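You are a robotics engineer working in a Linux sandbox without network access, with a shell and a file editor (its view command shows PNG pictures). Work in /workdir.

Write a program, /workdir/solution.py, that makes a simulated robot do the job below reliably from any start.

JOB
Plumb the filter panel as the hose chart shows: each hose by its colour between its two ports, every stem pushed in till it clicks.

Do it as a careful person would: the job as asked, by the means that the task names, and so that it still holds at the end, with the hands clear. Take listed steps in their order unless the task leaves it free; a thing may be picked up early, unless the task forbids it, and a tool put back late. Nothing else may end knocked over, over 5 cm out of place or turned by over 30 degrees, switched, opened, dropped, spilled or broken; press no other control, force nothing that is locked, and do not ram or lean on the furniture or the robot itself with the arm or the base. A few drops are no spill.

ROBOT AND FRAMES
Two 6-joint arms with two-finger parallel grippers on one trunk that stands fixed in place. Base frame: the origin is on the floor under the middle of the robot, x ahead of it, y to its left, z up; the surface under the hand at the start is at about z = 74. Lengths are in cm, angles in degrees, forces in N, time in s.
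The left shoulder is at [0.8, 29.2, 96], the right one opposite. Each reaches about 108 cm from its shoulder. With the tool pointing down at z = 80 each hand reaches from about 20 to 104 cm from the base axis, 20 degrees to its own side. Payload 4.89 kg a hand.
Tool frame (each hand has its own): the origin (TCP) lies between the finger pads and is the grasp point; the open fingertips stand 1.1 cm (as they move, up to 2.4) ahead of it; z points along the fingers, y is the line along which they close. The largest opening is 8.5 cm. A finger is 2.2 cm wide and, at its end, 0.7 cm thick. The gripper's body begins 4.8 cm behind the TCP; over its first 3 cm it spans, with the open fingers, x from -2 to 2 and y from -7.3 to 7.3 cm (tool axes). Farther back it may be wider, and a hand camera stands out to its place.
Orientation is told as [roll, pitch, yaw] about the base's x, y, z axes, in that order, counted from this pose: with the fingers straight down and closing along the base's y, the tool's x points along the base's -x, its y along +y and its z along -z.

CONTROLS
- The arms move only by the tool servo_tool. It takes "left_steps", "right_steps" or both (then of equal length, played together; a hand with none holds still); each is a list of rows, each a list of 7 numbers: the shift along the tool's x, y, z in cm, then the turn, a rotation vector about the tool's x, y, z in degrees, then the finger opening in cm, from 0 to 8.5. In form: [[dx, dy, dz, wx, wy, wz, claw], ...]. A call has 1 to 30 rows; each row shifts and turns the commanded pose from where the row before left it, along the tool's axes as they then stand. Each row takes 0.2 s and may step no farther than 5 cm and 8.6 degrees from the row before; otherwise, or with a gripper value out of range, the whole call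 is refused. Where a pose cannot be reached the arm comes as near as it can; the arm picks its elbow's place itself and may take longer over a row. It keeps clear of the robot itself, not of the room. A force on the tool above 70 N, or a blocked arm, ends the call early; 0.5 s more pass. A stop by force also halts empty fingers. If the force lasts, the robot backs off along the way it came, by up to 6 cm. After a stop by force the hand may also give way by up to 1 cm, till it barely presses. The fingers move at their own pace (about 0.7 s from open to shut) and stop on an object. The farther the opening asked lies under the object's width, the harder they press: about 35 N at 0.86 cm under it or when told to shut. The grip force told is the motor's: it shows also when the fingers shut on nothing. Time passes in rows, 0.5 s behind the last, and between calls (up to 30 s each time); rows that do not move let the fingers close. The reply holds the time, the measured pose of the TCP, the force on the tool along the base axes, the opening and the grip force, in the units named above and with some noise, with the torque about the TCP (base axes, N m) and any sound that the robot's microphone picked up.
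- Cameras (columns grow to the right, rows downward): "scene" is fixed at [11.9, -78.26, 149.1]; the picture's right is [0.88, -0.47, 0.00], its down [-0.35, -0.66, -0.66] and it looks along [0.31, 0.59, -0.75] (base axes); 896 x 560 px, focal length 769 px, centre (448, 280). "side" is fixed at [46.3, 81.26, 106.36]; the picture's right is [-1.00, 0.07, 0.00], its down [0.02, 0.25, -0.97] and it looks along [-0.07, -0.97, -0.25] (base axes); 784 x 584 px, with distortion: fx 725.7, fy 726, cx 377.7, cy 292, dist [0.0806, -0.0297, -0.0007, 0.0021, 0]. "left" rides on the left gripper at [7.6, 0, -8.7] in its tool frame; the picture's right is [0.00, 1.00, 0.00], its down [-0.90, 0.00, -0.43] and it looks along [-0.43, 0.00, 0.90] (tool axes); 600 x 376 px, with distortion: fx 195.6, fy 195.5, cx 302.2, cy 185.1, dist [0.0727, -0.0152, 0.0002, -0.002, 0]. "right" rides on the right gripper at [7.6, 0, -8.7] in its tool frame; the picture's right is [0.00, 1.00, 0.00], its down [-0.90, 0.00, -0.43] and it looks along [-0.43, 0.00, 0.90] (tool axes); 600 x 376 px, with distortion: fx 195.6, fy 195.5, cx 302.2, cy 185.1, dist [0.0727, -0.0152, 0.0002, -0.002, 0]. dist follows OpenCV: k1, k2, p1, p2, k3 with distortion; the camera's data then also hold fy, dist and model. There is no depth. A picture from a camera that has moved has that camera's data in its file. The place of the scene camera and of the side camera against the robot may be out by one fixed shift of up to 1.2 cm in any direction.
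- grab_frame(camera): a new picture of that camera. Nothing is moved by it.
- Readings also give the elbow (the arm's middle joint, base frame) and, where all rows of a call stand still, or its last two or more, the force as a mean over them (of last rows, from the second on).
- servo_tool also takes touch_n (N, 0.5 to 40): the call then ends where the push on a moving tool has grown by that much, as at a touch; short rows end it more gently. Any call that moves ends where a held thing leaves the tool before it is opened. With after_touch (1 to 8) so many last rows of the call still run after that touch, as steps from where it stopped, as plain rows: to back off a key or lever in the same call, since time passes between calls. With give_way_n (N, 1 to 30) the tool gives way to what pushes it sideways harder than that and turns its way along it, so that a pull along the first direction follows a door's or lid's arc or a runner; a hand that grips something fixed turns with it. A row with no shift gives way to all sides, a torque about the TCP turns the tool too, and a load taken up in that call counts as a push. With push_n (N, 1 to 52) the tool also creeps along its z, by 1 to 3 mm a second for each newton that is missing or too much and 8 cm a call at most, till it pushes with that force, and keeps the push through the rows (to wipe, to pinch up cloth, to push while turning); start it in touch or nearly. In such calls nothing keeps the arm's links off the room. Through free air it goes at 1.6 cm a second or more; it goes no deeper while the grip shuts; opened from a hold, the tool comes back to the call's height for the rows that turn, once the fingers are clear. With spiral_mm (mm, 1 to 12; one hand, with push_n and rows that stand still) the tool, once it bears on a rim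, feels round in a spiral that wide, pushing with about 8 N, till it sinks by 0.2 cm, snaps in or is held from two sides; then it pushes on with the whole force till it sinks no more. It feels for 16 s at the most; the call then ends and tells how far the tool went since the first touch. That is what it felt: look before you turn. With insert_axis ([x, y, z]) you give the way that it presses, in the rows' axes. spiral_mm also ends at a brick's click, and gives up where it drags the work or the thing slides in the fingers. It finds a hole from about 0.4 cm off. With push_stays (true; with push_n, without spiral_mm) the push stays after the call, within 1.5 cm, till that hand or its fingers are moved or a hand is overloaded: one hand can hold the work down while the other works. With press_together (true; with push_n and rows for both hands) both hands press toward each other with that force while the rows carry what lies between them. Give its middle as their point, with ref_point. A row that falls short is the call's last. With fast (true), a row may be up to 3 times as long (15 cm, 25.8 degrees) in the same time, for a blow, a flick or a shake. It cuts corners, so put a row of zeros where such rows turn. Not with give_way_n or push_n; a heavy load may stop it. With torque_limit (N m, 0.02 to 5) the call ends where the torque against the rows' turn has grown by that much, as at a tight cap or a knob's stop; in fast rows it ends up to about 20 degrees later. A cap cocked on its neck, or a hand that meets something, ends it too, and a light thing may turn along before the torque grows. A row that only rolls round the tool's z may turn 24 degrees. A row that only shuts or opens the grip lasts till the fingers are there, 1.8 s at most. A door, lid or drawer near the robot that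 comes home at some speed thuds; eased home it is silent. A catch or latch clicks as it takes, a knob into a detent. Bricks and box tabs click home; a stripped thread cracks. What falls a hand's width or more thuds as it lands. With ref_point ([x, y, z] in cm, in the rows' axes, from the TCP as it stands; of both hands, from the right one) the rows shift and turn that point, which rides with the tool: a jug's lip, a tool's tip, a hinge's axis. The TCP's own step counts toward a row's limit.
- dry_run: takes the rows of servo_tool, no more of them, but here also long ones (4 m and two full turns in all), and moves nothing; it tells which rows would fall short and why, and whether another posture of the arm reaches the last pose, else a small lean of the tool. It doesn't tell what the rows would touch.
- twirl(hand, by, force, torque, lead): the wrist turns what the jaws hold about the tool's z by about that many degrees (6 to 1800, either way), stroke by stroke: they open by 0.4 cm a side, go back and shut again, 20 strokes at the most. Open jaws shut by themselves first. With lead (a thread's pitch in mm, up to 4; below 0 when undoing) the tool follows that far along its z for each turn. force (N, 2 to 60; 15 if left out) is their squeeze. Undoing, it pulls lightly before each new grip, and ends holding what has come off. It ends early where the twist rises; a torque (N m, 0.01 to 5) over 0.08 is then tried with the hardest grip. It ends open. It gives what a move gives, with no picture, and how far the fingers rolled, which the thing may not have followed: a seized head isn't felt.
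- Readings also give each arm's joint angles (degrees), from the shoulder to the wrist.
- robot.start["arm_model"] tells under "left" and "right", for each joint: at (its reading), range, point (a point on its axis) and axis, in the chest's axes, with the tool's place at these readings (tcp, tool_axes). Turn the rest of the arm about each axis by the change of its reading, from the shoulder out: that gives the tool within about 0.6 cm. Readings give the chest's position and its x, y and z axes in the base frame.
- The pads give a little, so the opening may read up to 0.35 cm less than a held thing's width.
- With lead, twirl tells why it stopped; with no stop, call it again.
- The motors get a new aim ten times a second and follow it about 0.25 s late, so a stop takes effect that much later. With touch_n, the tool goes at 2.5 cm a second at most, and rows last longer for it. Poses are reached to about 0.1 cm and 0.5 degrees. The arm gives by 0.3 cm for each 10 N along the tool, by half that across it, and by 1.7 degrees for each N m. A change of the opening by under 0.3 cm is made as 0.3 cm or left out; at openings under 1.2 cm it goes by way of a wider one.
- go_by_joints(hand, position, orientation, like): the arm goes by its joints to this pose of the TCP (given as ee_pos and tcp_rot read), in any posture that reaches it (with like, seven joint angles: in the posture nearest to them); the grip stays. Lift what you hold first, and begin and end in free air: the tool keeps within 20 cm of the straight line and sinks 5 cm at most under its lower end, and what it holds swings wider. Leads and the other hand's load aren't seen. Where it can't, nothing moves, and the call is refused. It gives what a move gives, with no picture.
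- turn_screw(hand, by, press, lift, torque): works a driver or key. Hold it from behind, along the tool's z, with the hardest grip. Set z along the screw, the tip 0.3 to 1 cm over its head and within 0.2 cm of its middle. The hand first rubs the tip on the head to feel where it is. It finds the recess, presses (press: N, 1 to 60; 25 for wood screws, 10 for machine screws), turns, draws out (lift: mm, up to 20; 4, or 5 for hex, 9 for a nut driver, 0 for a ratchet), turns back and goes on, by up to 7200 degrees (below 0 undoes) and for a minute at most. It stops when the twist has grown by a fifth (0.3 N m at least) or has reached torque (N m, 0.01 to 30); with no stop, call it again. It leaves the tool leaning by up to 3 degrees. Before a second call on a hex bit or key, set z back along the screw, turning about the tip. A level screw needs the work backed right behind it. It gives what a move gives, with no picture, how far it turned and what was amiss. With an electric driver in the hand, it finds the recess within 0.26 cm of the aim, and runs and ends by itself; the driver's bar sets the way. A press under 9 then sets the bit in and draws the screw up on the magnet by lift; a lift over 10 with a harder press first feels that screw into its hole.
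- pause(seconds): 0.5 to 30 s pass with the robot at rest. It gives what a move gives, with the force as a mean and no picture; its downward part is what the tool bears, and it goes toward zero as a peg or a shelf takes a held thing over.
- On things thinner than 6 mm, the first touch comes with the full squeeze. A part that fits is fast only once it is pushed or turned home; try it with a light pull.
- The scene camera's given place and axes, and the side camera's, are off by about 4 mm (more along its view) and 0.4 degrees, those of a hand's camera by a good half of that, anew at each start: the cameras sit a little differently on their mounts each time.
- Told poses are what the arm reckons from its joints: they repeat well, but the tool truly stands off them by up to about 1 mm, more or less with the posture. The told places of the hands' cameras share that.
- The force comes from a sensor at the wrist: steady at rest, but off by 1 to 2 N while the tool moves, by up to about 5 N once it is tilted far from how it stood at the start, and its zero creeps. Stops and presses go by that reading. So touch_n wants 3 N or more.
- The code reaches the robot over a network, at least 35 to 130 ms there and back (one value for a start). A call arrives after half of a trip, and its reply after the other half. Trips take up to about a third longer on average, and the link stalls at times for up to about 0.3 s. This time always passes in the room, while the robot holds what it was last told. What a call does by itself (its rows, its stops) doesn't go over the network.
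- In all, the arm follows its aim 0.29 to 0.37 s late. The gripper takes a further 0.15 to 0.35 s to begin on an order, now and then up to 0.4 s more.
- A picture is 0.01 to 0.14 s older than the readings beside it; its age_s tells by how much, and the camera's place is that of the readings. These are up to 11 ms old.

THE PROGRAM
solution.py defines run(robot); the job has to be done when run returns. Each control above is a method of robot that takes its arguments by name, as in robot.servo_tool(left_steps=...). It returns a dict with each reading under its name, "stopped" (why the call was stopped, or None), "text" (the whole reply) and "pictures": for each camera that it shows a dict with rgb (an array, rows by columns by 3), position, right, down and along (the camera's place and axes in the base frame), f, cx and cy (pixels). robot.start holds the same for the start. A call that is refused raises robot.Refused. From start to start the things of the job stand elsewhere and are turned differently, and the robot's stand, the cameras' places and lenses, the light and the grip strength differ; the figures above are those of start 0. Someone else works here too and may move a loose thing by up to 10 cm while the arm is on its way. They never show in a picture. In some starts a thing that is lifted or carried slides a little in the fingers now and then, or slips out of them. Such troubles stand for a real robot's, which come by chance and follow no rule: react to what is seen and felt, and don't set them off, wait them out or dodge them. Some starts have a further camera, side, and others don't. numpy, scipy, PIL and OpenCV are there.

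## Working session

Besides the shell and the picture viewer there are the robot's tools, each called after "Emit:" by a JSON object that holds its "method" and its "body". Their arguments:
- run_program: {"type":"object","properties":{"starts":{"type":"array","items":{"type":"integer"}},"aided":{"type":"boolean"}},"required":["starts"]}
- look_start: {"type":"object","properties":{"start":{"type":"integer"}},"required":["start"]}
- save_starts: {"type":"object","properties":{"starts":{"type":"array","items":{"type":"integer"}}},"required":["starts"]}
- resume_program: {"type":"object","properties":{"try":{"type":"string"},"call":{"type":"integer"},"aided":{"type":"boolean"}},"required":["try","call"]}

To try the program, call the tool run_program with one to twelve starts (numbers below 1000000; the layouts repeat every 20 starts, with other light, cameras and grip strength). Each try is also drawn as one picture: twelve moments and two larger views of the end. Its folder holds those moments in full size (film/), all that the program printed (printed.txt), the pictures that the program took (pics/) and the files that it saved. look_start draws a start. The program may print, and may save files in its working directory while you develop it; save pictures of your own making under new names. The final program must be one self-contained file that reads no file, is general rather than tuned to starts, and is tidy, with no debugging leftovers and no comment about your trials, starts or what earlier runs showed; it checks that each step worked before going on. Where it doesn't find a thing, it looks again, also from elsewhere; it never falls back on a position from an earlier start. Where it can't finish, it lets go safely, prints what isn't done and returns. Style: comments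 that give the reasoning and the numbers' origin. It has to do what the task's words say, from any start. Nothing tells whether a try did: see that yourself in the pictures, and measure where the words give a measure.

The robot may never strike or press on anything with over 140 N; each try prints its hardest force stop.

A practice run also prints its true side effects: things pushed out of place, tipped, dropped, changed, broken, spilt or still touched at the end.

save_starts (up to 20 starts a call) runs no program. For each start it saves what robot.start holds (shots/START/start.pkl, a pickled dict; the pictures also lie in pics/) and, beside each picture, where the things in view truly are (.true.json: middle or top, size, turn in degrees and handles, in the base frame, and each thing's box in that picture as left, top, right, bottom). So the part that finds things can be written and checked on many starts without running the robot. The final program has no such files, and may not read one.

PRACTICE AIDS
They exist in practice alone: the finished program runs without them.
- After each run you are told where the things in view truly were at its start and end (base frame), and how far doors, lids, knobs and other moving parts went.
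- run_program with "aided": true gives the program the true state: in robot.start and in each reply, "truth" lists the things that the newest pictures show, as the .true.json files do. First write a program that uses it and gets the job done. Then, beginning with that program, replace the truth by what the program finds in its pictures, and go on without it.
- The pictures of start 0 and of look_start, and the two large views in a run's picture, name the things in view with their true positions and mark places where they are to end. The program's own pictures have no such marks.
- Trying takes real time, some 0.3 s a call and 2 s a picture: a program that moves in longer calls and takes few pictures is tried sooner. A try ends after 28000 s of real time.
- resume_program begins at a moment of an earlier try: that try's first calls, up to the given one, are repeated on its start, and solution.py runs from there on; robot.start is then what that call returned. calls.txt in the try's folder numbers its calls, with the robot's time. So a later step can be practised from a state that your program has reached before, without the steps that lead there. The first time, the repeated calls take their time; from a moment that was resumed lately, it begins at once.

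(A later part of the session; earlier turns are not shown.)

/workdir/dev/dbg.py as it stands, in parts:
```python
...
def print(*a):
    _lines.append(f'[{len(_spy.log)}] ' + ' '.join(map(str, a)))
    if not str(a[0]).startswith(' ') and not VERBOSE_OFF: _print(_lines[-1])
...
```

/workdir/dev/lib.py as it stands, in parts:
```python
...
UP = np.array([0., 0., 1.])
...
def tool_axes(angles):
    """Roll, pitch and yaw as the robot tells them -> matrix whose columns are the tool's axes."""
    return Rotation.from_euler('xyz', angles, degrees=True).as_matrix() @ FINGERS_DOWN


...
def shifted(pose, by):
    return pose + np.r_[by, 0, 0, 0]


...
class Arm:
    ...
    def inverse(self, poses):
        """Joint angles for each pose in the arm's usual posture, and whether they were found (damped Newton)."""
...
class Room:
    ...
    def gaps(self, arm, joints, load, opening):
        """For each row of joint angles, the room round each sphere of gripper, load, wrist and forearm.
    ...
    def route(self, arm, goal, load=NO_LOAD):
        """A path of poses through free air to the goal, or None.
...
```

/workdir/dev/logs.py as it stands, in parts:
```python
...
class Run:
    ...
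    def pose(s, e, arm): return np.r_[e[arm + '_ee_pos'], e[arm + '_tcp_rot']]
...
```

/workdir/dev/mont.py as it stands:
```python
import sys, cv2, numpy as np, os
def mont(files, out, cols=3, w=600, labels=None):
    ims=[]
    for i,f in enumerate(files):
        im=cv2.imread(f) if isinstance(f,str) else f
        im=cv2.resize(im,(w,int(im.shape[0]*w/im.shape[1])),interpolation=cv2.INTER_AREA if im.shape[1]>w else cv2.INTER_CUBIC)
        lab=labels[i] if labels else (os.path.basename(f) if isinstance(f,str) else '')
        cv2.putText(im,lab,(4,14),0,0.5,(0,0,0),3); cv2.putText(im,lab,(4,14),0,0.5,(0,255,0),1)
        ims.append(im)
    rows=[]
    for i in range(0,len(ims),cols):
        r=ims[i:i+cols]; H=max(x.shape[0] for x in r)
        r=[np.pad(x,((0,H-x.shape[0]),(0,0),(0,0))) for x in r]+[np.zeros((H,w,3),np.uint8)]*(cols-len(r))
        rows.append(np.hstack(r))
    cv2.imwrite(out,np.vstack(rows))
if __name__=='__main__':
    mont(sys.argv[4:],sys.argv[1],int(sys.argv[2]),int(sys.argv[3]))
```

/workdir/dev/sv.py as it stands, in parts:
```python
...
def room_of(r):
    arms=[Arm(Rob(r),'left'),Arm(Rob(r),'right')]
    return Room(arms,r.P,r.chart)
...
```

```bash
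cd /workdir && cat src/f_room.py
```

```text
# ------------------------------------------------------------------------------------------- room for the hand to move
NO_LOAD = np.empty((0, 4))
OWN_STAND = ((-50, -60, 0), (16, 60, 81)), ((-50, -25, 0), (0, 25, 104))       # its top, and the post between the arms


def gripper_spheres(opening):
    """The gripper as spheres (x, y, z, radius) in the tool frame, after the robot's description and its pictures."""
    half, tip = opening / 2, 2.4 - 1.3 * (opening / 8.5) ** 2
    side = [(x, half + 0.35, tip - back, 0.35) for x in (-0.75, 0.75) for back in (0.35, 1.4, 2.6)]
    side += [(0, half + 1.2, tip - 4.2, 1.2), (0, 0.6 * half + 3, -4, 1.4), (0, 0.2 * half + 4.9, -7, 1.6),
             (0, 0.5 * half + 1, -4.5, 2), (-4.3, 1, -9.7, 1.3), (-4.3, 1, -11.5, 1.3)]
    middle = [(0, 0, -7.5, 3), (0, 0, -12.5, 3.9), (0, 0, -16, 4), (0, 0, -20, 4.2),
              (8.1, 0, -10, 1.8), (5.5, 0, -11.5, 1.5)]
    return np.array(side + [(x, -y, z, r) for x, y, z, r in side] + middle)


def arch(a, b):
    """Points along a hose that rises from the ports a and b. It keeps its tight bend, so its legs lean together
    up to a height of 14 cm."""
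    rise = np.linspace(0, 1, 16)[:, None]
    inward = 0.9 * np.clip(1.4 * rise - 0.4, 0, 1) ** 1.3
    return np.vstack([port + ((a + b) / 2 - port) * inward + 14 * UP * rise for port in (a, b)])


@dataclass
class Room:
    """What the hands must keep clear of."""
    arms: list
    panel: Panel = None
    chart: np.ndarray = None                        # middle of its lower edge and yaw
    standing: dict = field(default_factory=dict)    # link -> points along its hose, in the panel frame

    def including(self, link, line):
        """The room as it would be with the link's hose along this line."""
        return replace(self, standing={**self.standing, link: self.panel.to_panel(line)})

    def distance(self, points):
        """From each point to the nearest obstacle. What is not yet located is assumed to fill all its likely room."""
        table = self.panel.table if self.panel else NOMINAL_TABLE
        distance = np.min([points[..., 2] - table, *(box_distance(points, *box) for box in OWN_STAND)], 0)
        if self.panel is None:
            return np.minimum(distance, points[..., 2] - table - 22)
        local = self.panel.to_panel(points)
        if self.chart is None:
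            distance = np.minimum(distance, box_distance(local, (19, -36, -9), (50, 36, 19)))
        else:
            across, upward = chart_points(self.chart, np.eye(2)) - self.chart[:3]
            on_sheet = (points - self.chart[:3]) @ np.c_[across, upward, np.cross(across, upward)]
            half, height, easel = CHART_SIZE[0] / 2, CHART_SIZE[1], 14
            distance = np.minimum(distance, box_distance(on_sheet, (-half, -3, -0.5), (half, height, easel)))
        distance = np.minimum(distance, box_distance(points - self.panel.origin, *STOCK_CORNER))
        plate = np.array([PLATE[0], PLATE[1], PLATE[2] - PORT_HEIGHT])
        distance = np.minimum(distance, box_distance(local, plate * [-1, -1, 2], plate))
        near = np.all(np.abs(local) < [22, 34, 26], -1)
        local, nearest = local[near], distance[near]
        for y, height, radius in CARTRIDGES:
            ends = np.array([(-5.8, y, height), (5.8, y, height)])
            nearest = np.minimum(nearest, segment_distance(local, *ends) - radius)
        beside_post = np.c_[cKDTree(PORT_GRID[:, :2]).query(local[:, :2])[0], local[:, 2]]
        nearest = np.minimum(nearest, box_distance(beside_post, (-POST_RADIUS, -PORT_HEIGHT), (POST_RADIUS, 0)))
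        if self.standing:
            nearest = np.minimum(nearest, cKDTree(np.vstack(list(self.standing.values()))).query(local)[0] - 0.6)
        distance[near] = nearest
        return distance

    def gaps(self, arm, joints, load, opening):
        """For each row of joint angles, the room round each sphere of gripper, load, wrist and forearm.

        The room that the joints have left counts too, 4 degrees as 1 cm. A hose that is not held upright sags."""
        tcp, axes, links, _ = arm.forward(joints)
        spheres = np.vstack([gripper_spheres(arm.opening if opening is None else opening), load])
        elbow, wrist = links[:, 2:3], links[:, 3:4]
        links = np.concatenate([links[:, 3:], (elbow + 3 * wrist) / 4, (elbow + wrist) / 2], 1)
        centres = np.concatenate([links, tcp[:, None] + spheres[:, :3] @ axes.transpose(0, 2, 1)], 1)
        other_arm = self.arms[arm is self.arms[0]].resting_links
        distance = np.min([self.distance(centres)] + [segment_distance(centres, *link) - 11 for link in other_arm], 0)
        gaps = distance - np.r_[np.full(links.shape[1], 6.5), spheres[:, 3]]
        if len(load):
            plug_axes = axes @ unit(load[0, :3] - load[1, :3])
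            gaps[:, -len(load):] -= 2 * np.linalg.norm(plug_axes[:, :2], axis=1, keepdims=True)
        downward = 80 - angle_between(axes[:, :, 2], -UP)
        return np.c_[gaps, np.c_[np.minimum(joints - arm.limits[:, 0], arm.limits[:, 1] - joints), downward] / 4]

    def pose_gaps(self, arm, poses, load, opening):
        joints, found = arm.inverse(poses)
        return np.where(found[:, None], self.gaps(arm, joints, load, opening), -99.)

    def clearance(self, arm, poses, load=NO_LOAD, opening=None):
        return self.pose_gaps(arm, poses, load, opening).min(1)

    def crowding(self, arm, poses, load=NO_LOAD, opening=None):
        """A cost for each pose that grows as parts come within 2 cm of something; infinite for an overlap."""
        gaps = self.pose_gaps(arm, poses, load, opening)
        return np.where(gaps.min(1) > -0.3, np.sum(np.maximum(2 - gaps, 0) ** 2, 1), np.inf)

    def route(self, arm, goal, load=NO_LOAD):
        """A path of poses through free air to the goal, or None.

        The joints go straight from stop to stop. The stops lie above or behind both ends, and scattered between them.
        Legs are checked only when they are part of the shortest route so far. Each part has to keep 1 cm of room, or
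        what it has at the ends; less than 3 cm costs extra."""
        ends = np.array([arm.pose, goal])
        stops = [shifted(pose, rise * UP - back * tool_axes(pose[3:])[:, 2]) for pose in ends
                 for rise, back in ((3, 0), (8, 0), (15, 0), (22, 0), (0, 5), (4, 8), (10, 12))]
        stops, found = arm.inverse(np.vstack([ends, stops]))
        if not found[:2].all():
            return None
        needed = np.minimum(self.gaps(arm, stops[:2], load, None).min(0) - 0.3, 1)
        random = np.random.default_rng(0)
        stops = stops[found]
        pairs, share = stops[random.integers(len(stops), size=(2, 150))], random.random((150, 1))
        scattered = pairs[0] * share + pairs[1] * (1 - share) + random.normal(size=(150, 6)) * [10, 10, 14, 20, 20, 15]
        stops = np.vstack([stops, scattered[self.gaps(arm, scattered, load, None).min(1) > 3][:30]])
        costs = 2 + np.linalg.norm((stops[:, None] - stops) * [0.5, 0.5, 0.4, 0.2, 0.2, 0.15], axis=-1)
        legs = {}
        for _ in range(150):
            previous = dijkstra(costs, indices=0, return_predecessors=True)[1]
            chain = [1]
            while chain[0] > 0:
                chain.insert(0, previous[chain[0]])
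            if chain[0] < 0:
                break
            fresh = [leg for leg in zip(chain, chain[1:]) if leg not in legs]
            if not fresh:
                return paced(arm, *(np.concatenate(part) for part in zip(*(legs[leg] for leg in zip(chain, chain[1:])))))
            for i, j in fresh:
                joints = np.linspace(stops[i], stops[j], 3 + int(costs[i, j] / 0.7))[1:]
                gaps = self.gaps(arm, joints, load, None)
                legs[i, j] = joints, gaps[:, :-7].min(1)
                costs[i, j] += 0.4 * np.sum(np.maximum(3 - legs[i, j][1], 0) ** 2) if np.all(gaps >= needed) else np.inf
        return None


def paced(arm, joints, room):
    """The poses of the rows along a line of joint angles. The arm cuts corners at speed, so it is slow in tight places."""
    tcp, axes, _, _ = arm.forward(joints)
    turns = np.degrees(Rotation.from_matrix(axes[:-1].transpose(0, 2, 1) @ axes[1:]).magnitude())
    speed = np.clip(0.35 + room[1:] / 8, 0.45, 1)
    rows = np.r_[0, np.cumsum(np.maximum(np.linalg.norm(np.diff(tcp, axis=0), axis=1) / 4.4, turns / 7.5) / speed)]
    even = np.linspace(0, rows[-1], int(rows[-1]) + 2)
    tcp, axes, _, _ = arm.forward(np.column_stack([np.interp(even, rows, angles) for angles in joints.T]))
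    return np.c_[tcp, tool_angles(axes)]
```

```bash
cd /workdir/dev && cat > t70.py <<'EOF'
from logs import *
from sv import room_of, Rob
import sys
for name in sys.argv[1:]:
    r=Run(name)
    for f in r.fails:
        room=room_of(r); room.standing=dict(enumerate(f['standing']))
        arm=room.arms[f['arm']=='right']; arm.reading=r.log[f['n']-1] if r.log[f['n']-1]['call']!='dry_run' else r.log[f['n']-2]; arm.opening=f['opening']
        print(name,f['n'],room.route(arm,f['goal'],f['load']) is not None)
        ends=np.array([arm.pose,f['goal']])
        stops=[shifted(pose, rise * UP - back * tool_axes(pose[3:])[:, 2]) for pose in ends for rise, back in ((0,0),(0.5,0),(1,0),(2,0),(3, 0), (8, 0), (15, 0), (22, 0), (0,1),(0,2),(0, 5), (4, 8), (10, 12))]
        J,ok=arm.inverse(stops); G=room.gaps(arm,J,f['load'],None)
        need=np.minimum(G[[0,13]].min(0)-0.3,1)
        for j,o,g in zip(J,ok,G): print(o,j.round(),g.min().round(1),g.argmin(),(g-need).min().round(1),(g-need).argmin(),len(g))
EOF
python3 t70.py 053_start84 053_start90
```

```text
Traceback (most recent call last):
  File "/workdir/dev/t70.py", line 9, in <module>
    print(name,f['n'],room.route(arm,f['goal'],f['load']) is not None)
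                      ~~~~~~~~~~^^^^^^^^^^^^^^^^^^^^^^^^^
  File "/workdir/dev/lib.py", line 640, in route
    ends = np.array([arm.pose, goal])
                     ^^^^^^^^
  File "/workdir/dev/lib.py", line 244, in pose
    return np.r_[self.read('ee_pos'), self.read('tcp_rot')]
                 ~~~~~~~~~^^^^^^^^^^
  File "/workdir/dev/lib.py", line 240, in read
    return np.array(self.reading[f'{self.name}_{what}'], float)
                    ~~~~~~~~~~~~^^^^^^^^^^^^^^^^^^^^^^^
KeyError: 'left_ee_pos'
```

```bash
cd /workdir/dev && sed -i "s/arm.reading=r.log\[f\['n'\]-1\] if .* else r.log\[f\['n'\]-2\];/arm.reading=[e for e in r.log[:f['n']] if e['call']=='servo_tool'][-1];/" t70.py && python3 t70.py 053_start84 053_start90
```

```text
053_start84 120 False
True [-1. 52. 65. 56. 51. 19.] -1.3 58 0.3 55 68
True [-1. 52. 65. 55. 51. 19.] -1.5 58 0.1 58 68
True [-1. 51. 65. 55. 51. 19.] -1.7 58 -0.1 58 68
True [-1. 51. 65. 54. 51. 19.] -2.1 58 -0.5 58 68
True [-1. 50. 64. 53. 51. 19.] -2.5 58 -0.9 58 68
True [-1. 47. 62. 47. 51. 19.] -1.7 58 -1.8 35 68
True [-1. 44. 56. 39. 51. 19.] 1.9 35 0.9 35 68
True [-1. 43. 48. 30. 51. 19.] 2.9 67 1.9 67 68
True [-1. 52. 64. 54. 51. 19.] -1.0 58 -0.1 60 68
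True [-1. 53. 62. 53. 52. 19.] -1.1 60 -0.3 60 68
True [-3. 55. 56. 49. 53. 18.] 0.4 60 1.1 60 68
True [-4. 56. 47. 40. 54. 17.] 2.5 60 1.9 67 68
True [-6. 60. 28. 25. 56. 16.] 2.1 63 1.1 63 68
True [ 36.  20. 111. 143. 121.  68.] 3.0 58 2.7 35 68
True [ 36.  20. 111. 142. 121.  68.] 3.1 58 2.7 35 68
True [ 36.  19. 111. 141. 121.  68.] 3.1 58 2.7 35 68
True [ 36.  18. 110. 140. 121.  68.] 3.3 58 2.8 35 68
True [ 36.  17. 109. 138. 121.  68.] 3.5 58 2.9 35 68
True [ 36.  13. 106. 131. 121.  68.] 4.7 60 4.3 35 68
True [ 36.   9. 100. 121. 121.  68.] 7.8 60 8.5 60 68
True [ 36.   7.  92. 110. 121.  68.] 10.7 65 9.7 65 68
True [ 36.  19. 111. 141. 121.  69.] 3.6 58 3.2 35 68
True [ 37.  18. 110. 140. 121.  70.] 4.3 58 3.8 35 68
True [ 39.  16. 109. 135. 122.  72.] 6.4 60 5.8 35 68
True [ 40.  11. 104. 124. 122.  74.] 9.5 60 9.3 35 68
True [ 43.   7.  94. 108. 122.  76.] 10.4 65 9.4 65 68
053_start90 298 False
True [ 46.  67.  28.  84. 122. 107.] 1.9 37 0.9 37 42
True [ 46.  66.  27.  84. 122. 107.] 1.7 37 0.7 37 42
True [ 46.  66.  26.  83. 122. 107.] 1.6 37 0.6 37 42
True [ 46.  66.  25.  82. 122. 107.] 1.3 37 0.3 37 42
True [ 46.  66.  24.  80. 122. 107.] 0.9 37 -0.1 37 42
True [ 46.  68.  13.  71. 122. 107.] -1.7 37 -2.7 37 42
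False [ 46.  74. -10.  55. 122. 107.] -7.4 37 -8.4 37 42
False [ 46.  70. -10.  51. 122. 107.] -7.4 37 -8.4 37 42
True [ 47.  67.  25.  82. 122. 108.] 1.3 37 0.3 37 42
True [ 47.  68.  22.  80. 122. 108.] 0.6 37 -0.4 37 42
True [ 48.  72.   9.  71. 121. 109.] -2.6 37 -3.6 37 42
False [ 49.  77. -10.  56. 121. 110.] -7.4 37 -8.4 37 42
False [ 50.  71. -10.  51. 121. 111.] -7.4 37 -8.4 37 42
True [-44. -17. 107.  91.  90. -44.] 5.8 36 4.8 36 42
True [-44. -17. 107.  90.  90. -44.] 5.8 36 4.8 36 42
True [-44. -17. 106.  89.  90. -44.] 5.8 36 4.8 36 42
True [-44. -17. 104.  88.  90. -44.] 5.9 36 4.9 36 42
True [-44. -17. 103.  86.  90. -44.] 5.9 36 4.9 36 42
True [-44. -16.  95.  79.  90. -44.] 6.1 36 5.1 36 42
True [-44. -13.  82.  69.  90. -44.] 6.7 36 5.7 36 42
True [-44.  -9.  68.  59.  90. -44.] 7.8 36 6.8 36 42
True [-44. -17. 106.  89.  90. -44.] 5.8 36 4.8 36 42
True [-44. -17. 104.  88.  90. -44.] 5.9 36 4.9 36 42
True [-44. -16. 100.  84.  90. -44.] 5.9 36 4.9 36 42
True [-44. -14.  88.  74.  90. -44.] 6.4 36 5.4 36 42
True [-44.  -9.  68.  59.  90. -44.] 7.8 36 6.8 36 42
```

Emit:
{"method": "run_program", "body": {"starts": [87,107,127,103,115,101,104,106,100,109], "aided": true}}

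```text
start 87: the program ran to its end; ended at 962 s after 581 calls; force stops 0; side effects: none; picture: runs/054_start87/film.png
truly, at the start (base frame, cm): red hose middle [48.7, 50.1, 74.4]; red hose plug middle [51.0, 41.3, 74.7], turned 38.0 degrees; red hose plug middle [54.6, 43.1, 74.7], turned 175.0 degrees; yellow hose middle [55.8, 38.3, 74.4]; yellow hose plug middle [51.1, 30.3, 74.7], turned 7.0 degrees; yellow hose plug middle [55.0, 30.7, 74.7], turned -175.0 degrees; yellow hose middle [67.5, 50.0, 74.4]; yellow hose plug middle [65.7, 41.1, 74.7], turned 7.0 degrees; yellow hose plug middle [69.7, 41.2, 74.7], turned 176.0 degrees; yellow hose middle [77.4, 49.8, 74.4]; yellow hose plug middle [78.3, 40.7, 74.7], turned 24.0 degrees; yellow hose plug middle [82.1, 42.0, 74.7], turned -167.0 degrees; blue hose middle [54.7, -20.4, 74.4]; blue hose plug middle [52.5, -11.5, 74.7], turned 20.0 degrees; blue hose plug middle [56.5, -11.4, 74.7], turned 152.0 degrees; blue hose middle [62.2, -25.1, 74.4]
truly, at the end (base frame, cm): red hose middle [69.5, 26.4, 90.3]; red hose plug middle [63.9, 29.3, 81.7], turned -105.0 degrees; red hose plug middle [75.0, 23.3, 81.7], turned -127.0 degrees; yellow hose middle [68.0, 6.7, 89.1]; yellow hose plug middle [74.9, 5.3, 81.7], turned -145.0 degrees; yellow hose plug middle [63.8, 11.3, 81.7], turned 156.0 degrees; yellow hose middle [70.5, 20.9, 89.4]; yellow hose plug middle [75.0, 17.3, 81.7], turned -1.0 degrees; yellow hose plug middle [63.9, 23.3, 81.7], turned -129.0 degrees; yellow hose middle [70.3, 14.9, 89.4]; yellow hose plug middle [75.0, 11.3, 81.7], turned -24.0 degrees; yellow hose plug middle [63.9, 17.3, 81.7], turned -127.0 degrees; blue hose middle [72.1, 2.7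, 90.4]; blue hose plug middle [75.0, -0.7, 81.7], turned 126.0 degrees; blue hose plug middle [69.4, 5.2, 81.7], turned 107.0 degrees; blue hose middle [69.5, -3.4, 90.3]
real 1361

start 107: the program ran to its end; ended at 882 s after 565 calls; force stops 0; side effects: none; picture: runs/054_start107/film.png
truly, at the start (base frame, cm): red hose middle [48.7, 50.1, 74.4]; red hose plug middle [51.0, 41.3, 74.7], turned 38.0 degrees; red hose plug middle [54.6, 43.1, 74.7], turned 175.0 degrees; yellow hose middle [55.8, 38.3, 74.4]; yellow hose plug middle [51.1, 30.3, 74.7], turned 7.0 degrees; yellow hose plug middle [55.0, 30.7, 74.7], turned -175.0 degrees; yellow hose middle [67.5, 50.0, 74.4]; yellow hose plug middle [65.7, 41.1, 74.7], turned 7.0 degrees; yellow hose plug middle [69.7, 41.2, 74.7], turned 176.0 degrees; yellow hose middle [77.4, 49.8, 74.4]; yellow hose plug middle [78.3, 40.7, 74.7], turned 24.0 degrees; yellow hose plug middle [82.1, 42.0, 74.7], turned -167.0 degrees; blue hose middle [54.7, -20.4, 74.4]; blue hose plug middle [52.5, -11.5, 74.7], turned 20.0 degrees; blue hose plug middle [56.5, -11.4, 74.7], turned 152.0 degrees; blue hose middle [62.2, -25.1, 74.4]
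truly, at the end (base frame, cm): red hose middle [69.2, 25.8, 90.3]; red hose plug middle [75.0, 23.3, 81.7], turned 51.0 degrees; red hose plug middle [63.9, 29.3, 81.7], turned 74.0 degrees; yellow hose middle [68.0, 6.7, 89.1]; yellow hose plug middle [74.9, 5.3, 81.7], turned -142.0 degrees; yellow hose plug middle [63.8, 11.3, 81.7], turned 145.0 degrees; yellow hose middle [70.3, 14.9, 89.3]; yellow hose plug middle [75.0, 11.3, 81.7], turned -28.0 degrees; yellow hose plug middle [63.9, 17.3, 81.7], turned -132.0 degrees; yellow hose middle [70.4, 20.9, 89.6]; yellow hose plug middle [75.0, 17.3, 81.7], turned 4.0 degrees; yellow hose plug middle [63.9, 23.3, 81.7], turned -117.0 degrees; blue hose middle [72.2, 2.6, 90.4]; blue hose plug middle [75.0, -0.7, 81.7], turned 119.0 degrees; blue hose plug middle [69.4, 5.2, 81.7], turned 104.0 degrees; blue hose middle [69.6, -3.4, 90.3]
real 1259

start 127: the program ran to its end; ended at 922 s after 571 calls; force stops 0; side effects: none; picture: runs/054_start127/film.png
truly, at the start (base frame, cm): red hose middle [48.7, 50.1, 74.4]; red hose plug middle [51.0, 41.3, 74.7], turned 38.0 degrees; red hose plug middle [54.5, 43.1, 74.7], turned 175.0 degrees; yellow hose middle [55.8, 38.3, 74.4]; yellow hose plug middle [51.1, 30.3, 74.7], turned 7.0 degrees; yellow hose plug middle [55.0, 30.7, 74.7], turned -175.0 degrees; yellow hose middle [67.5, 50.1, 74.4]; yellow hose plug middle [65.7, 41.1, 74.7], turned 7.0 degrees; yellow hose plug middle [69.7, 41.2, 74.7], turned 176.0 degrees; yellow hose middle [77.3, 49.8, 74.4]; yellow hose plug middle [78.3, 40.8, 74.7], turned 24.0 degrees; yellow hose plug middle [82.1, 42.0, 74.7], turned -167.0 degrees; blue hose middle [54.7, -20.4, 74.4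]; blue hose plug middle [52.5, -11.5, 74.7], turned 20.0 degrees; blue hose plug middle [56.5, -11.4, 74.7], turned 152.0 degrees; blue hose middle [62.2, -25.0, 74.4]
truly, at the end (base frame, cm): red hose middle [69.5, 26.4, 90.3]; red hose plug middle [63.9, 29.3, 81.7], turned -106.0 degrees; red hose plug middle [75.0, 23.3, 81.7], turned -127.0 degrees; yellow hose middle [67.9, 6.7, 89.2]; yellow hose plug middle [74.9, 5.3, 81.7], turned -143.0 degrees; yellow hose plug middle [63.8, 11.3, 81.7], turned 135.0 degrees; yellow hose middle [70.3, 14.9, 89.4]; yellow hose plug middle [75.0, 11.3, 81.7], turned -23.0 degrees; yellow hose plug middle [63.9, 17.3, 81.7], turned -130.0 degrees; yellow hose middle [70.4, 21.0, 89.4]; yellow hose plug middle [75.0, 17.3, 81.7], turned -6.0 degrees; yellow hose plug middle [63.9, 23.3, 81.7], turned -128.0 degrees; blue hose middle [72.1, 2.7, 90.4]; blue hose plug middle [75.0, -0.7, 81.7], turned 118.0 degrees; blue hose plug middle [69.4, 5.3, 81.7], turned 105.0 degrees; blue hose middle [69.5, -3.3, 90.3]
real 1285

start 103: the program ran to its end; ended at 853 s after 514 calls; force stops 0; side effects: none; picture: runs/054_start103/film.png
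truly, at the start (base frame, cm): red hose middle [37.0, 34.2, 74.4]; red hose plug middle [39.8, 25.5, 74.7], turned 37.0 degrees; red hose plug middle [43.2, 27.6, 74.7], turned -154.0 degrees; yellow hose middle [46.5, 35.0, 74.4]; yellow hose plug middle [48.4, 26.1, 74.7], turned 31.0 degrees; yellow hose plug middle [52.1, 27.8, 74.7], turned -161.0 degrees; yellow hose middle [59.8, 31.4, 74.4]; yellow hose plug middle [57.5, 22.5, 74.7], turned 4.0 degrees; yellow hose plug middle [61.5, 22.4, 74.7], turned 173.0 degrees; yellow hose middle [68.5, 34.4, 74.4]; yellow hose plug middle [66.2, 25.5, 74.7], turned 4.0 degrees; yellow hose plug middle [70.2, 25.4, 74.7], turned 172.0 degrees; blue hose middle [46.8, -39.9, 74.4]; blue hose plug middle [42.3, -31.8, 74.7], turned 177.0 degrees; blue hose plug middle [46.0, -30.9, 74.7], turned -164.0 degrees; blue hose middle [54.4, -44.6, 74.7]
truly, at the end (base frame, cm): red hose middle [54.3, 11.1, 90.3]; red hose plug middle [60.1, 8.7, 81.7], turned 75.0 degrees; red hose plug middle [48.8, 14.3, 81.7], turned 80.0 degrees; yellow hose middle [55.2, -5.5, 89.7]; yellow hose plug middle [60.8, -9.2, 81.7], turned -133.0 degrees; yellow hose plug middle [49.5, -3.7, 81.7], turned 124.0 degrees; yellow hose middle [55.8, 0.2, 89.4]; yellow hose plug middle [60.6, -3.2, 81.7], turned -9.0 degrees; yellow hose plug middle [49.2, 2.3, 81.7], turned -126.0 degrees; yellow hose middle [54.7, 6.5, 89.8]; yellow hose plug middle [60.3, 2.8, 81.7], turned -138.0 degrees; yellow hose plug middle [49.0, 8.3, 81.7], turned 112.0 degrees; blue hose middle [58.4, -11.5, 89.9]; blue hose plug middle [55.3, -9.5, 81.7], turned -65.0 degrees; blue hose plug middle [61.0, -15.2, 81.7], turned 58.0 degrees; blue hose middle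 [55.6, -18.7, 90.3]
real 1181

start 115: the program ran to its end; ended at 913 s after 556 calls; force stops 0; side effects: none; picture: runs/054_start115/film.png
truly, at the start (base frame, cm): red hose middle [49.1, 26.9, 74.4]; red hose plug middle [48.7, 17.8, 74.7], turned 16.0 degrees; red hose plug middle [52.6, 18.5, 74.7], turned -175.0 degrees; yellow hose middle [60.1, 37.5, 74.4]; yellow hose plug middle [58.9, 28.5, 74.7], turned 11.0 degrees; yellow hose plug middle [62.9, 28.8, 74.7], turned 179.0 degrees; yellow hose middle [68.5, 37.4, 74.4]; yellow hose plug middle [66.8, 28.5, 74.7], turned 8.0 degrees; yellow hose plug middle [70.8, 28.6, 74.7], turned 176.0 degrees; yellow hose middle [84.4, 38.6, 74.4]; yellow hose plug middle [79.5, 30.9, 74.7], turned -14.0 degrees; yellow hose plug middle [83.3, 29.6, 74.7], turned 155.0 degrees; blue hose middle [50.4, -26.4, 74.4]; blue hose plug middle [51.6, -17.6, 74.7], turned -19.0 degrees; blue hose plug middle [53.6, -18.1, 74.7], turned 167.0 degrees; blue hose middle [55.4, -34.7, 74.4]
truly, at the end (base frame, cm): red hose middle [68.6, 16.0, 90.2]; red hose plug middle [62.9, 18.5, 81.7], turned -58.0 degrees; red hose plug middle [74.5, 13.4, 81.7], turned -82.0 degrees; yellow hose middle [69.9, -1.0, 89.7]; yellow hose plug middle [75.8, -4.6, 81.7], turned -128.0 degrees; yellow hose plug middle [64.2, 0.5, 81.7], turned 115.0 degrees; yellow hose middle [70.3, 4.6, 89.3]; yellow hose plug middle [75.3, 1.4, 81.7], turned -39.0 degrees; yellow hose plug middle [63.8, 6.5, 81.7], turned -127.0 degrees; yellow hose middle [69.9, 10.6, 89.4]; yellow hose plug middle [74.9, 7.4, 81.7], turned -23.0 degrees; yellow hose plug middle [63.4, 12.5, 81.7], turned -124.0 degrees; blue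 hose middle [71.0, -13.6, 90.3]; blue hose plug middle [76.7, -16.6, 81.7], turned 79.0 degrees; blue hose plug middle [65.1, -11.4, 81.7], turned 72.0 degrees; blue hose middle [73.6, -7.1, 89.8]
real 1243

start 101: the program ran to its end; ended at 1229 s after 758 calls; force stops 0; side effects: none; picture: runs/054_start101/film.png
truly, at the start (base frame, cm): red hose middle [29.6, 20.4, 74.4]; red hose plug middle [32.9, 11.8, 74.7], turned -146.0 degrees; red hose plug middle [36.2, 14.0, 74.7], turned -148.0 degrees; yellow hose middle [45.7, 34.2, 74.4]; yellow hose plug middle [42.4, 25.7, 74.7], turned 10.0 degrees; yellow hose plug middle [46.3, 25.1, 74.7], turned 163.0 degrees; yellow hose middle [56.3, 35.6, 75.1]; yellow hose plug middle [47.7, 32.7, 75.3], turned -74.0 degrees; yellow hose plug middle [49.2, 29.9, 74.7], turned -64.0 degrees; yellow hose middle [59.5, 36.6, 74.7]; yellow hose plug middle [66.7, 32.0, 75.0], turned 35.0 degrees; yellow hose plug middle [65.3, 30.2, 74.7], turned 35.0 degrees; blue hose middle [41.4, -40.3, 74.4]; blue hose plug middle [38.2, -31.7, 74.7], turned 16.0 degrees; blue hose plug middle [42.1, -31.1, 74.7], turned 75.0 degrees; blue hose middle [48.2, -42.0, 74.4]
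truly, at the end (base frame, cm): red hose middle [55.3, 9.9, 90.3]; red hose plug middle [60.7, 6.5, 81.7], turned 53.0 degrees; red hose plug middle [50.5, 14.0, 81.7], turned 66.0 degrees; yellow hose middle [54.9, 5.2, 89.7]; yellow hose plug middle [59.8, 0.5, 81.7], turned -144.0 degrees; yellow hose plug middle [49.6, 8.0, 81.7], turned 115.0 degrees; yellow hose middle [54.9, -1.1, 89.3]; yellow hose plug middle [59.0, -5.4, 81.7], turned -36.0 degrees; yellow hose plug middle [48.8, 2.1, 81.7], turned -143.0 degrees; yellow hose middle [53.0, -6.6, 89.6]; yellow hose plug middle [47.9, -3.9, 81.7], turned -56.0 degrees; yellow hose plug middle [58.1, -11.3, 81.7], turned 42.0 degrees; blue hose middle [51.6, -19.2, 90.3]; blue hose plug middle [56.4, -23.2, 81.7], turned 65.0 degrees; blue hose plug middle [46.3, -15.7, 81.7], turned 65.0 degrees; blue hose middle [55.4, -13.2, 89.9]
real 1699

start 104: the program ran to its end; ended at 2129 s after 1311 calls; force stops 0; side effects: none; picture: runs/054_start104/film.png
truly, at the start (base frame, cm): red hose middle [40.9, 27.9, 74.4]; red hose plug middle [45.4, 19.9, 74.7], turned 47.0 degrees; red hose plug middle [48.0, 22.2, 74.7], turned -146.0 degrees; yellow hose middle [65.9, 20.1, 75.1]; yellow hose plug middle [60.8, 12.0, 76.2], turned -178.0 degrees; yellow hose plug middle [56.2, 18.7, 74.7], turned 105.0 degrees; yellow hose middle [68.6, 32.4, 74.4]; yellow hose plug middle [62.6, 25.7, 74.7], turned 147.0 degrees; yellow hose plug middle [65.0, 24.2, 74.7], turned -38.0 degrees; yellow hose middle [81.9, 28.5, 74.5]; yellow hose plug middle [80.6, 18.6, 74.8], turned -107.0 degrees; yellow hose plug middle [73.0, 24.0, 74.8], turned -138.0 degrees; blue hose middle [52.0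, -42.5, 74.4]; blue hose plug middle [45.3, -36.4, 74.7], turned 34.0 degrees; blue hose plug middle [48.7, -33.8, 74.7], turned 35.0 degrees; blue hose middle [58.6, -42.4, 74.6]
truly, at the end (base frame, cm): red hose middle [59.6, 9.9, 90.3]; red hose plug middle [64.9, 6.5, 81.7], turned 53.0 degrees; red hose plug middle [54.8, 14.1, 81.7], turned 66.0 degrees; yellow hose middle [59.0, -1.2, 89.4]; yellow hose plug middle [53.0, 2.3, 81.7], turned 46.0 degrees; yellow hose plug middle [63.1, -5.3, 81.7], turned 156.0 degrees; yellow hose middle [57.3, -6.6, 89.7]; yellow hose plug middle [62.2, -11.3, 81.7], turned -146.0 degrees; yellow hose plug middle [52.1, -3.7, 81.7], turned 114.0 degrees; yellow hose middle [58.9, 5.3, 89.7]; yellow hose plug middle [53.9, 8.2, 81.7], turned -57.0 degrees; yellow hose plug middle [64.0, 0.6, 81.7], turned 32.0 degrees; blue hose middle [59.4, -13.1, 89.9]; blue hose plug middle [56.7, -10.5, 81.7], turned -68.0 degrees; blue hose plug middle [61.3, -17.2, 81.7], turned 48.0 degrees; blue hose middle [60.3, -24.3, 91.8]
real 2349

start 106: the program ran to its end; ended at 819 s after 498 calls; force stops 0; side effects: none; picture: runs/054_start106/film.png
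truly, at the start (base frame, cm): red hose middle [31.1, 35.1, 74.4]; red hose plug middle [27.1, 26.9, 74.7], turned -7.0 degrees; red hose plug middle [31.0, 25.9, 74.7], turned 162.0 degrees; yellow hose middle [40.4, 35.0, 74.4]; yellow hose plug middle [38.0, 26.2, 74.7], turned 3.0 degrees; yellow hose plug middle [42.0, 26.0, 74.7], turned 172.0 degrees; yellow hose middle [50.2, 33.2, 74.4]; yellow hose plug middle [47.5, 24.5, 74.7], turned 1.0 degrees; yellow hose plug middle [51.4, 24.1, 74.7], turned 169.0 degrees; yellow hose middle [68.2, 29.7, 74.4]; yellow hose plug middle [66.8, 20.7, 74.7], turned 10.0 degrees; yellow hose plug middle [70.8, 20.9, 74.7], turned 178.0 degrees; blue hose middle [37.1, -42.5, 74.4]; blue hose plug middle [31.5, -35.2, 74.7], turned 44.0 degrees; blue hose plug middle [35.1, -33.5, 74.7], turned 178.0 degrees; blue hose middle [44.1, -40.9, 74.4]
truly, at the end (base frame, cm): red hose middle [39.6, 9.5, 90.3]; red hose plug middle [45.8, 8.0, 81.7], turned 94.0 degrees; red hose plug middle [33.6, 11.5, 81.7], turned 87.0 degrees; yellow hose middle [42.9, -1.2, 89.3]; yellow hose plug middle [48.3, -3.7, 81.7], turned -21.0 degrees; yellow hose plug middle [36.2, -0.2, 81.7], turned -118.0 degrees; yellow hose middle [40.8, 4.8, 89.8]; yellow hose plug middle [47.0, 2.2, 81.7], turned -128.0 degrees; yellow hose plug middle [34.9, 5.6, 81.7], turned 126.0 degrees; yellow hose middle [43.3, -6.8, 89.8]; yellow hose plug middle [49.6, -9.6, 81.7], turned -127.0 degrees; yellow hose plug middle [37.4, -6.1, 81.7], turned 118.0 degrees; blue hose middle [47.4, -12.7, 90.5]; blue hose plug middle [50.8, -15.4, 81.7], turned 131.0 degrees; blue hose plug middle [44.1, -10.8, 81.7], turned 104.0 degrees; blue hose middle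 [46.1, -19.1, 90.3]
real 1104

start 100: the program ran to its end; ended at 862 s after 528 calls; force stops 0; side effects: none; picture: runs/054_start100/film.png
truly, at the start (base frame, cm): red hose middle [33.3, 30.3, 74.4]; red hose plug middle [30.8, 21.5, 74.7], turned 4.0 degrees; red hose plug middle [34.8, 21.3, 74.7], turned 173.0 degrees; yellow hose middle [40.6, 25.2, 74.4]; yellow hose plug middle [38.5, 16.3, 74.7], turned 5.0 degrees; yellow hose plug middle [42.5, 16.3, 74.7], turned 174.0 degrees; yellow hose middle [51.3, 30.3, 74.4]; yellow hose plug middle [47.6, 22.0, 74.7], turned -5.0 degrees; yellow hose plug middle [51.5, 21.2, 74.7], turned 163.0 degrees; yellow hose middle [65.6, 23.7, 74.4]; yellow hose plug middle [65.1, 14.5, 74.7], turned 15.0 degrees; yellow hose plug middle [69.0, 15.2, 74.7], turned -176.0 degrees; blue hose middle [32.4, -48.6, 74.4]; blue hose plug middle [32.4, -39.4, 74.7], turned 7.0 degrees; blue hose plug middle [36.3, -40.3, 74.7], turned 139.0 degrees; blue hose middle [47.0, -49.9, 74.4]
truly, at the end (base frame, cm): red hose middle [43.9, 4.9, 90.3]; red hose plug middle [49.7, 2.5, 81.7], turned 87.0 degrees; red hose plug middle [38.3, 7.9, 81.7], turned 77.0 degrees; yellow hose middle [45.0, -12.1, 89.6]; yellow hose plug middle [50.5, -15.5, 81.7], turned -135.0 degrees; yellow hose plug middle [39.1, -10.1, 81.7], turned 157.0 degrees; yellow hose middle [44.3, 0.1, 89.8]; yellow hose plug middle [50.0, -3.5, 81.7], turned -139.0 degrees; yellow hose plug middle [38.6, 1.9, 81.7], turned 120.0 degrees; yellow hose middle [45.7, -6.0, 89.4]; yellow hose plug middle [50.3, -9.5, 81.7], turned 18.0 degrees; yellow hose plug middle [38.9, -4.1, 81.7], turned -127.0 degrees; blue hose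 middle [48.3, -17.8, 89.8]; blue hose plug middle [45.0, -15.8, 81.7], turned -44.0 degrees; blue hose plug middle [50.9, -21.5, 81.7], turned 61.0 degrees; blue hose middle [45.6, -24.4, 90.3]
real 1167

start 109: the program ran to its end; ended at 852 s after 520 calls; force stops 0; side effects: none; picture: runs/054_start109/film.png
truly, at the start (base frame, cm): red hose middle [42.7, 45.9, 74.4]; red hose plug middle [43.2, 36.7, 74.7], turned 22.0 degrees; red hose plug middle [47.1, 37.8, 74.7], turned -169.0 degrees; yellow hose middle [54.0, 45.8, 74.4]; yellow hose plug middle [52.6, 36.8, 74.7], turned 10.0 degrees; yellow hose plug middle [56.6, 37.0, 74.7], turned 178.0 degrees; yellow hose middle [64.5, 43.5, 74.4]; yellow hose plug middle [62.5, 34.6, 74.7], turned 6.0 degrees; yellow hose plug middle [66.5, 34.6, 74.7], turned 174.0 degrees; yellow hose middle [85.5, 33.0, 74.4]; yellow hose plug middle [81.2, 25.0, 74.7], turned -10.0 degrees; yellow hose plug middle [85.0, 23.9, 74.7], turned 158.0 degrees; blue hose middle [41.8, -30.5, 74.4]; blue hose plug middle [42.7, -21.3, 74.7], turned 1.0 degrees; blue hose plug middle [46.5, -22.6, 74.7], turned 133.0 degrees; blue hose middle [55.8, -30.6, 74.4]
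truly, at the end (base frame, cm): red hose middle [65.6, 19.2, 90.3]; red hose plug middle [71.0, 16.0, 81.7], turned 47.0 degrees; red hose plug middle [60.7, 23.3, 81.7], turned 68.0 degrees; yellow hose middle [65.3, 8.3, 89.4]; yellow hose plug middle [69.4, 4.1, 81.7], turned -28.0 degrees; yellow hose plug middle [59.2, 11.4, 81.7], turned -135.0 degrees; yellow hose middle [63.7, 2.7, 89.7]; yellow hose plug middle [68.7, -1.9, 81.7], turned -146.0 degrees; yellow hose plug middle [58.4, 5.5, 81.7], turned 114.0 degrees; yellow hose middle [65.3, 14.5, 89.7]; yellow hose plug middle [70.2, 10.0, 81.7], turned -145.0 degrees; yellow hose plug middle [60.0, 17.4, 81.7], turned 129.0 degrees; blue hose middle [62.2, -9.5, 90.0]; blue hose plug middle [56.8, -6.4, 81.7], turned -83.0 degrees; blue hose plug middle [67.1, -13.8, 81.7], turned -7.0 degrees; blue hose middle [65.9, -3.7, 89.9]
real 1181
```

```bash
cd /workdir && for s in 87 107 127 103 115 101 104 106 100 109; do f=runs/054_start$s/lines.txt; echo "== $s snaps $(grep -c snap $f) taps $(grep -c ' tap ' $f) seen: $(grep ' seen ' $f | awk '{printf "%s ",$3}')"; grep -v "^\[[0-9]*\]  " $f | cut -c1-140; done
```

```text
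== 87 snaps 14 taps 25 seen: -0.01 -0.1 -0.08 -0.06 0.08 -0.04 -0.15 
== 107 snaps 14 taps 17 seen: -0.1 -0.1 -0.22 -0.49 -0.15 -0.06 0.03 
== 127 snaps 14 taps 18 seen: -0.04 0.01 -0.04 -0.13 0.19 0.05 0.08 
== 103 snaps 14 taps 16 seen: -0.06 -0.15 -0.06 0.12 -0.01 0.03 -0.04 
== 115 snaps 14 taps 20 seen: 0.1 -0.01 0.03 -0.01 -0.06 0.01 0.08 
== 101 snaps 14 taps 29 seen: -0.08 -0.15 -0.06 -0.01 -0.06 -0.24 -0.04 
[340] yellow hose CARBON OUT - PUMP IN: the fingers met something on their way
[369] yellow hose CARBON OUT - PUMP IN: the fingers met something on their way
[398] yellow hose CARBON OUT - PUMP IN: the fingers met something on their way
[400] yellow hose CARBON OUT - PUMP IN: the panel was not found
== 104 snaps 13 taps 19 seen: -0.1 -0.13 -0.06 -0.1 0.01 0.01 
[192] yellow hose CARBON OUT - PUMP IN: there is no way to CARBON OUT
[694] blue hose METER OUT - TANK: the fingers are 0.0 cm apart instead of 0.6
[872] blue hose METER OUT - TANK: the hanging plug is not to be seen
[921] blue hose METER OUT - TANK: the hanging plug is not to be seen
[970] blue hose METER OUT - TANK: the hanging plug is not to be seen
[1019] blue hose METER OUT - TANK: the hanging plug is not to be seen
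[1068] blue hose METER OUT - TANK: the hanging plug is not to be seen
[1125] blue hose METER OUT - TANK: the fingers are 0.0 cm apart instead of 0.6
[1227] blue hose METER OUT - TANK: the fingers are 0.0 cm apart instead of 0.6
[1311] Not done: blue hose METER OUT - TANK
== 106 snaps 14 taps 16 seen: 0.05 -0.1 0.19 -0.19 -0.24 -0.15 0.05 
== 100 snaps 14 taps 16 seen: -0.06 0.12 0.14 -0.01 0.05 -0.01 0.17 
== 109 snaps 14 taps 23 seen: 0.03 -0.04 0.01 -0.04 -0.1 -0.15 -0.08 
```

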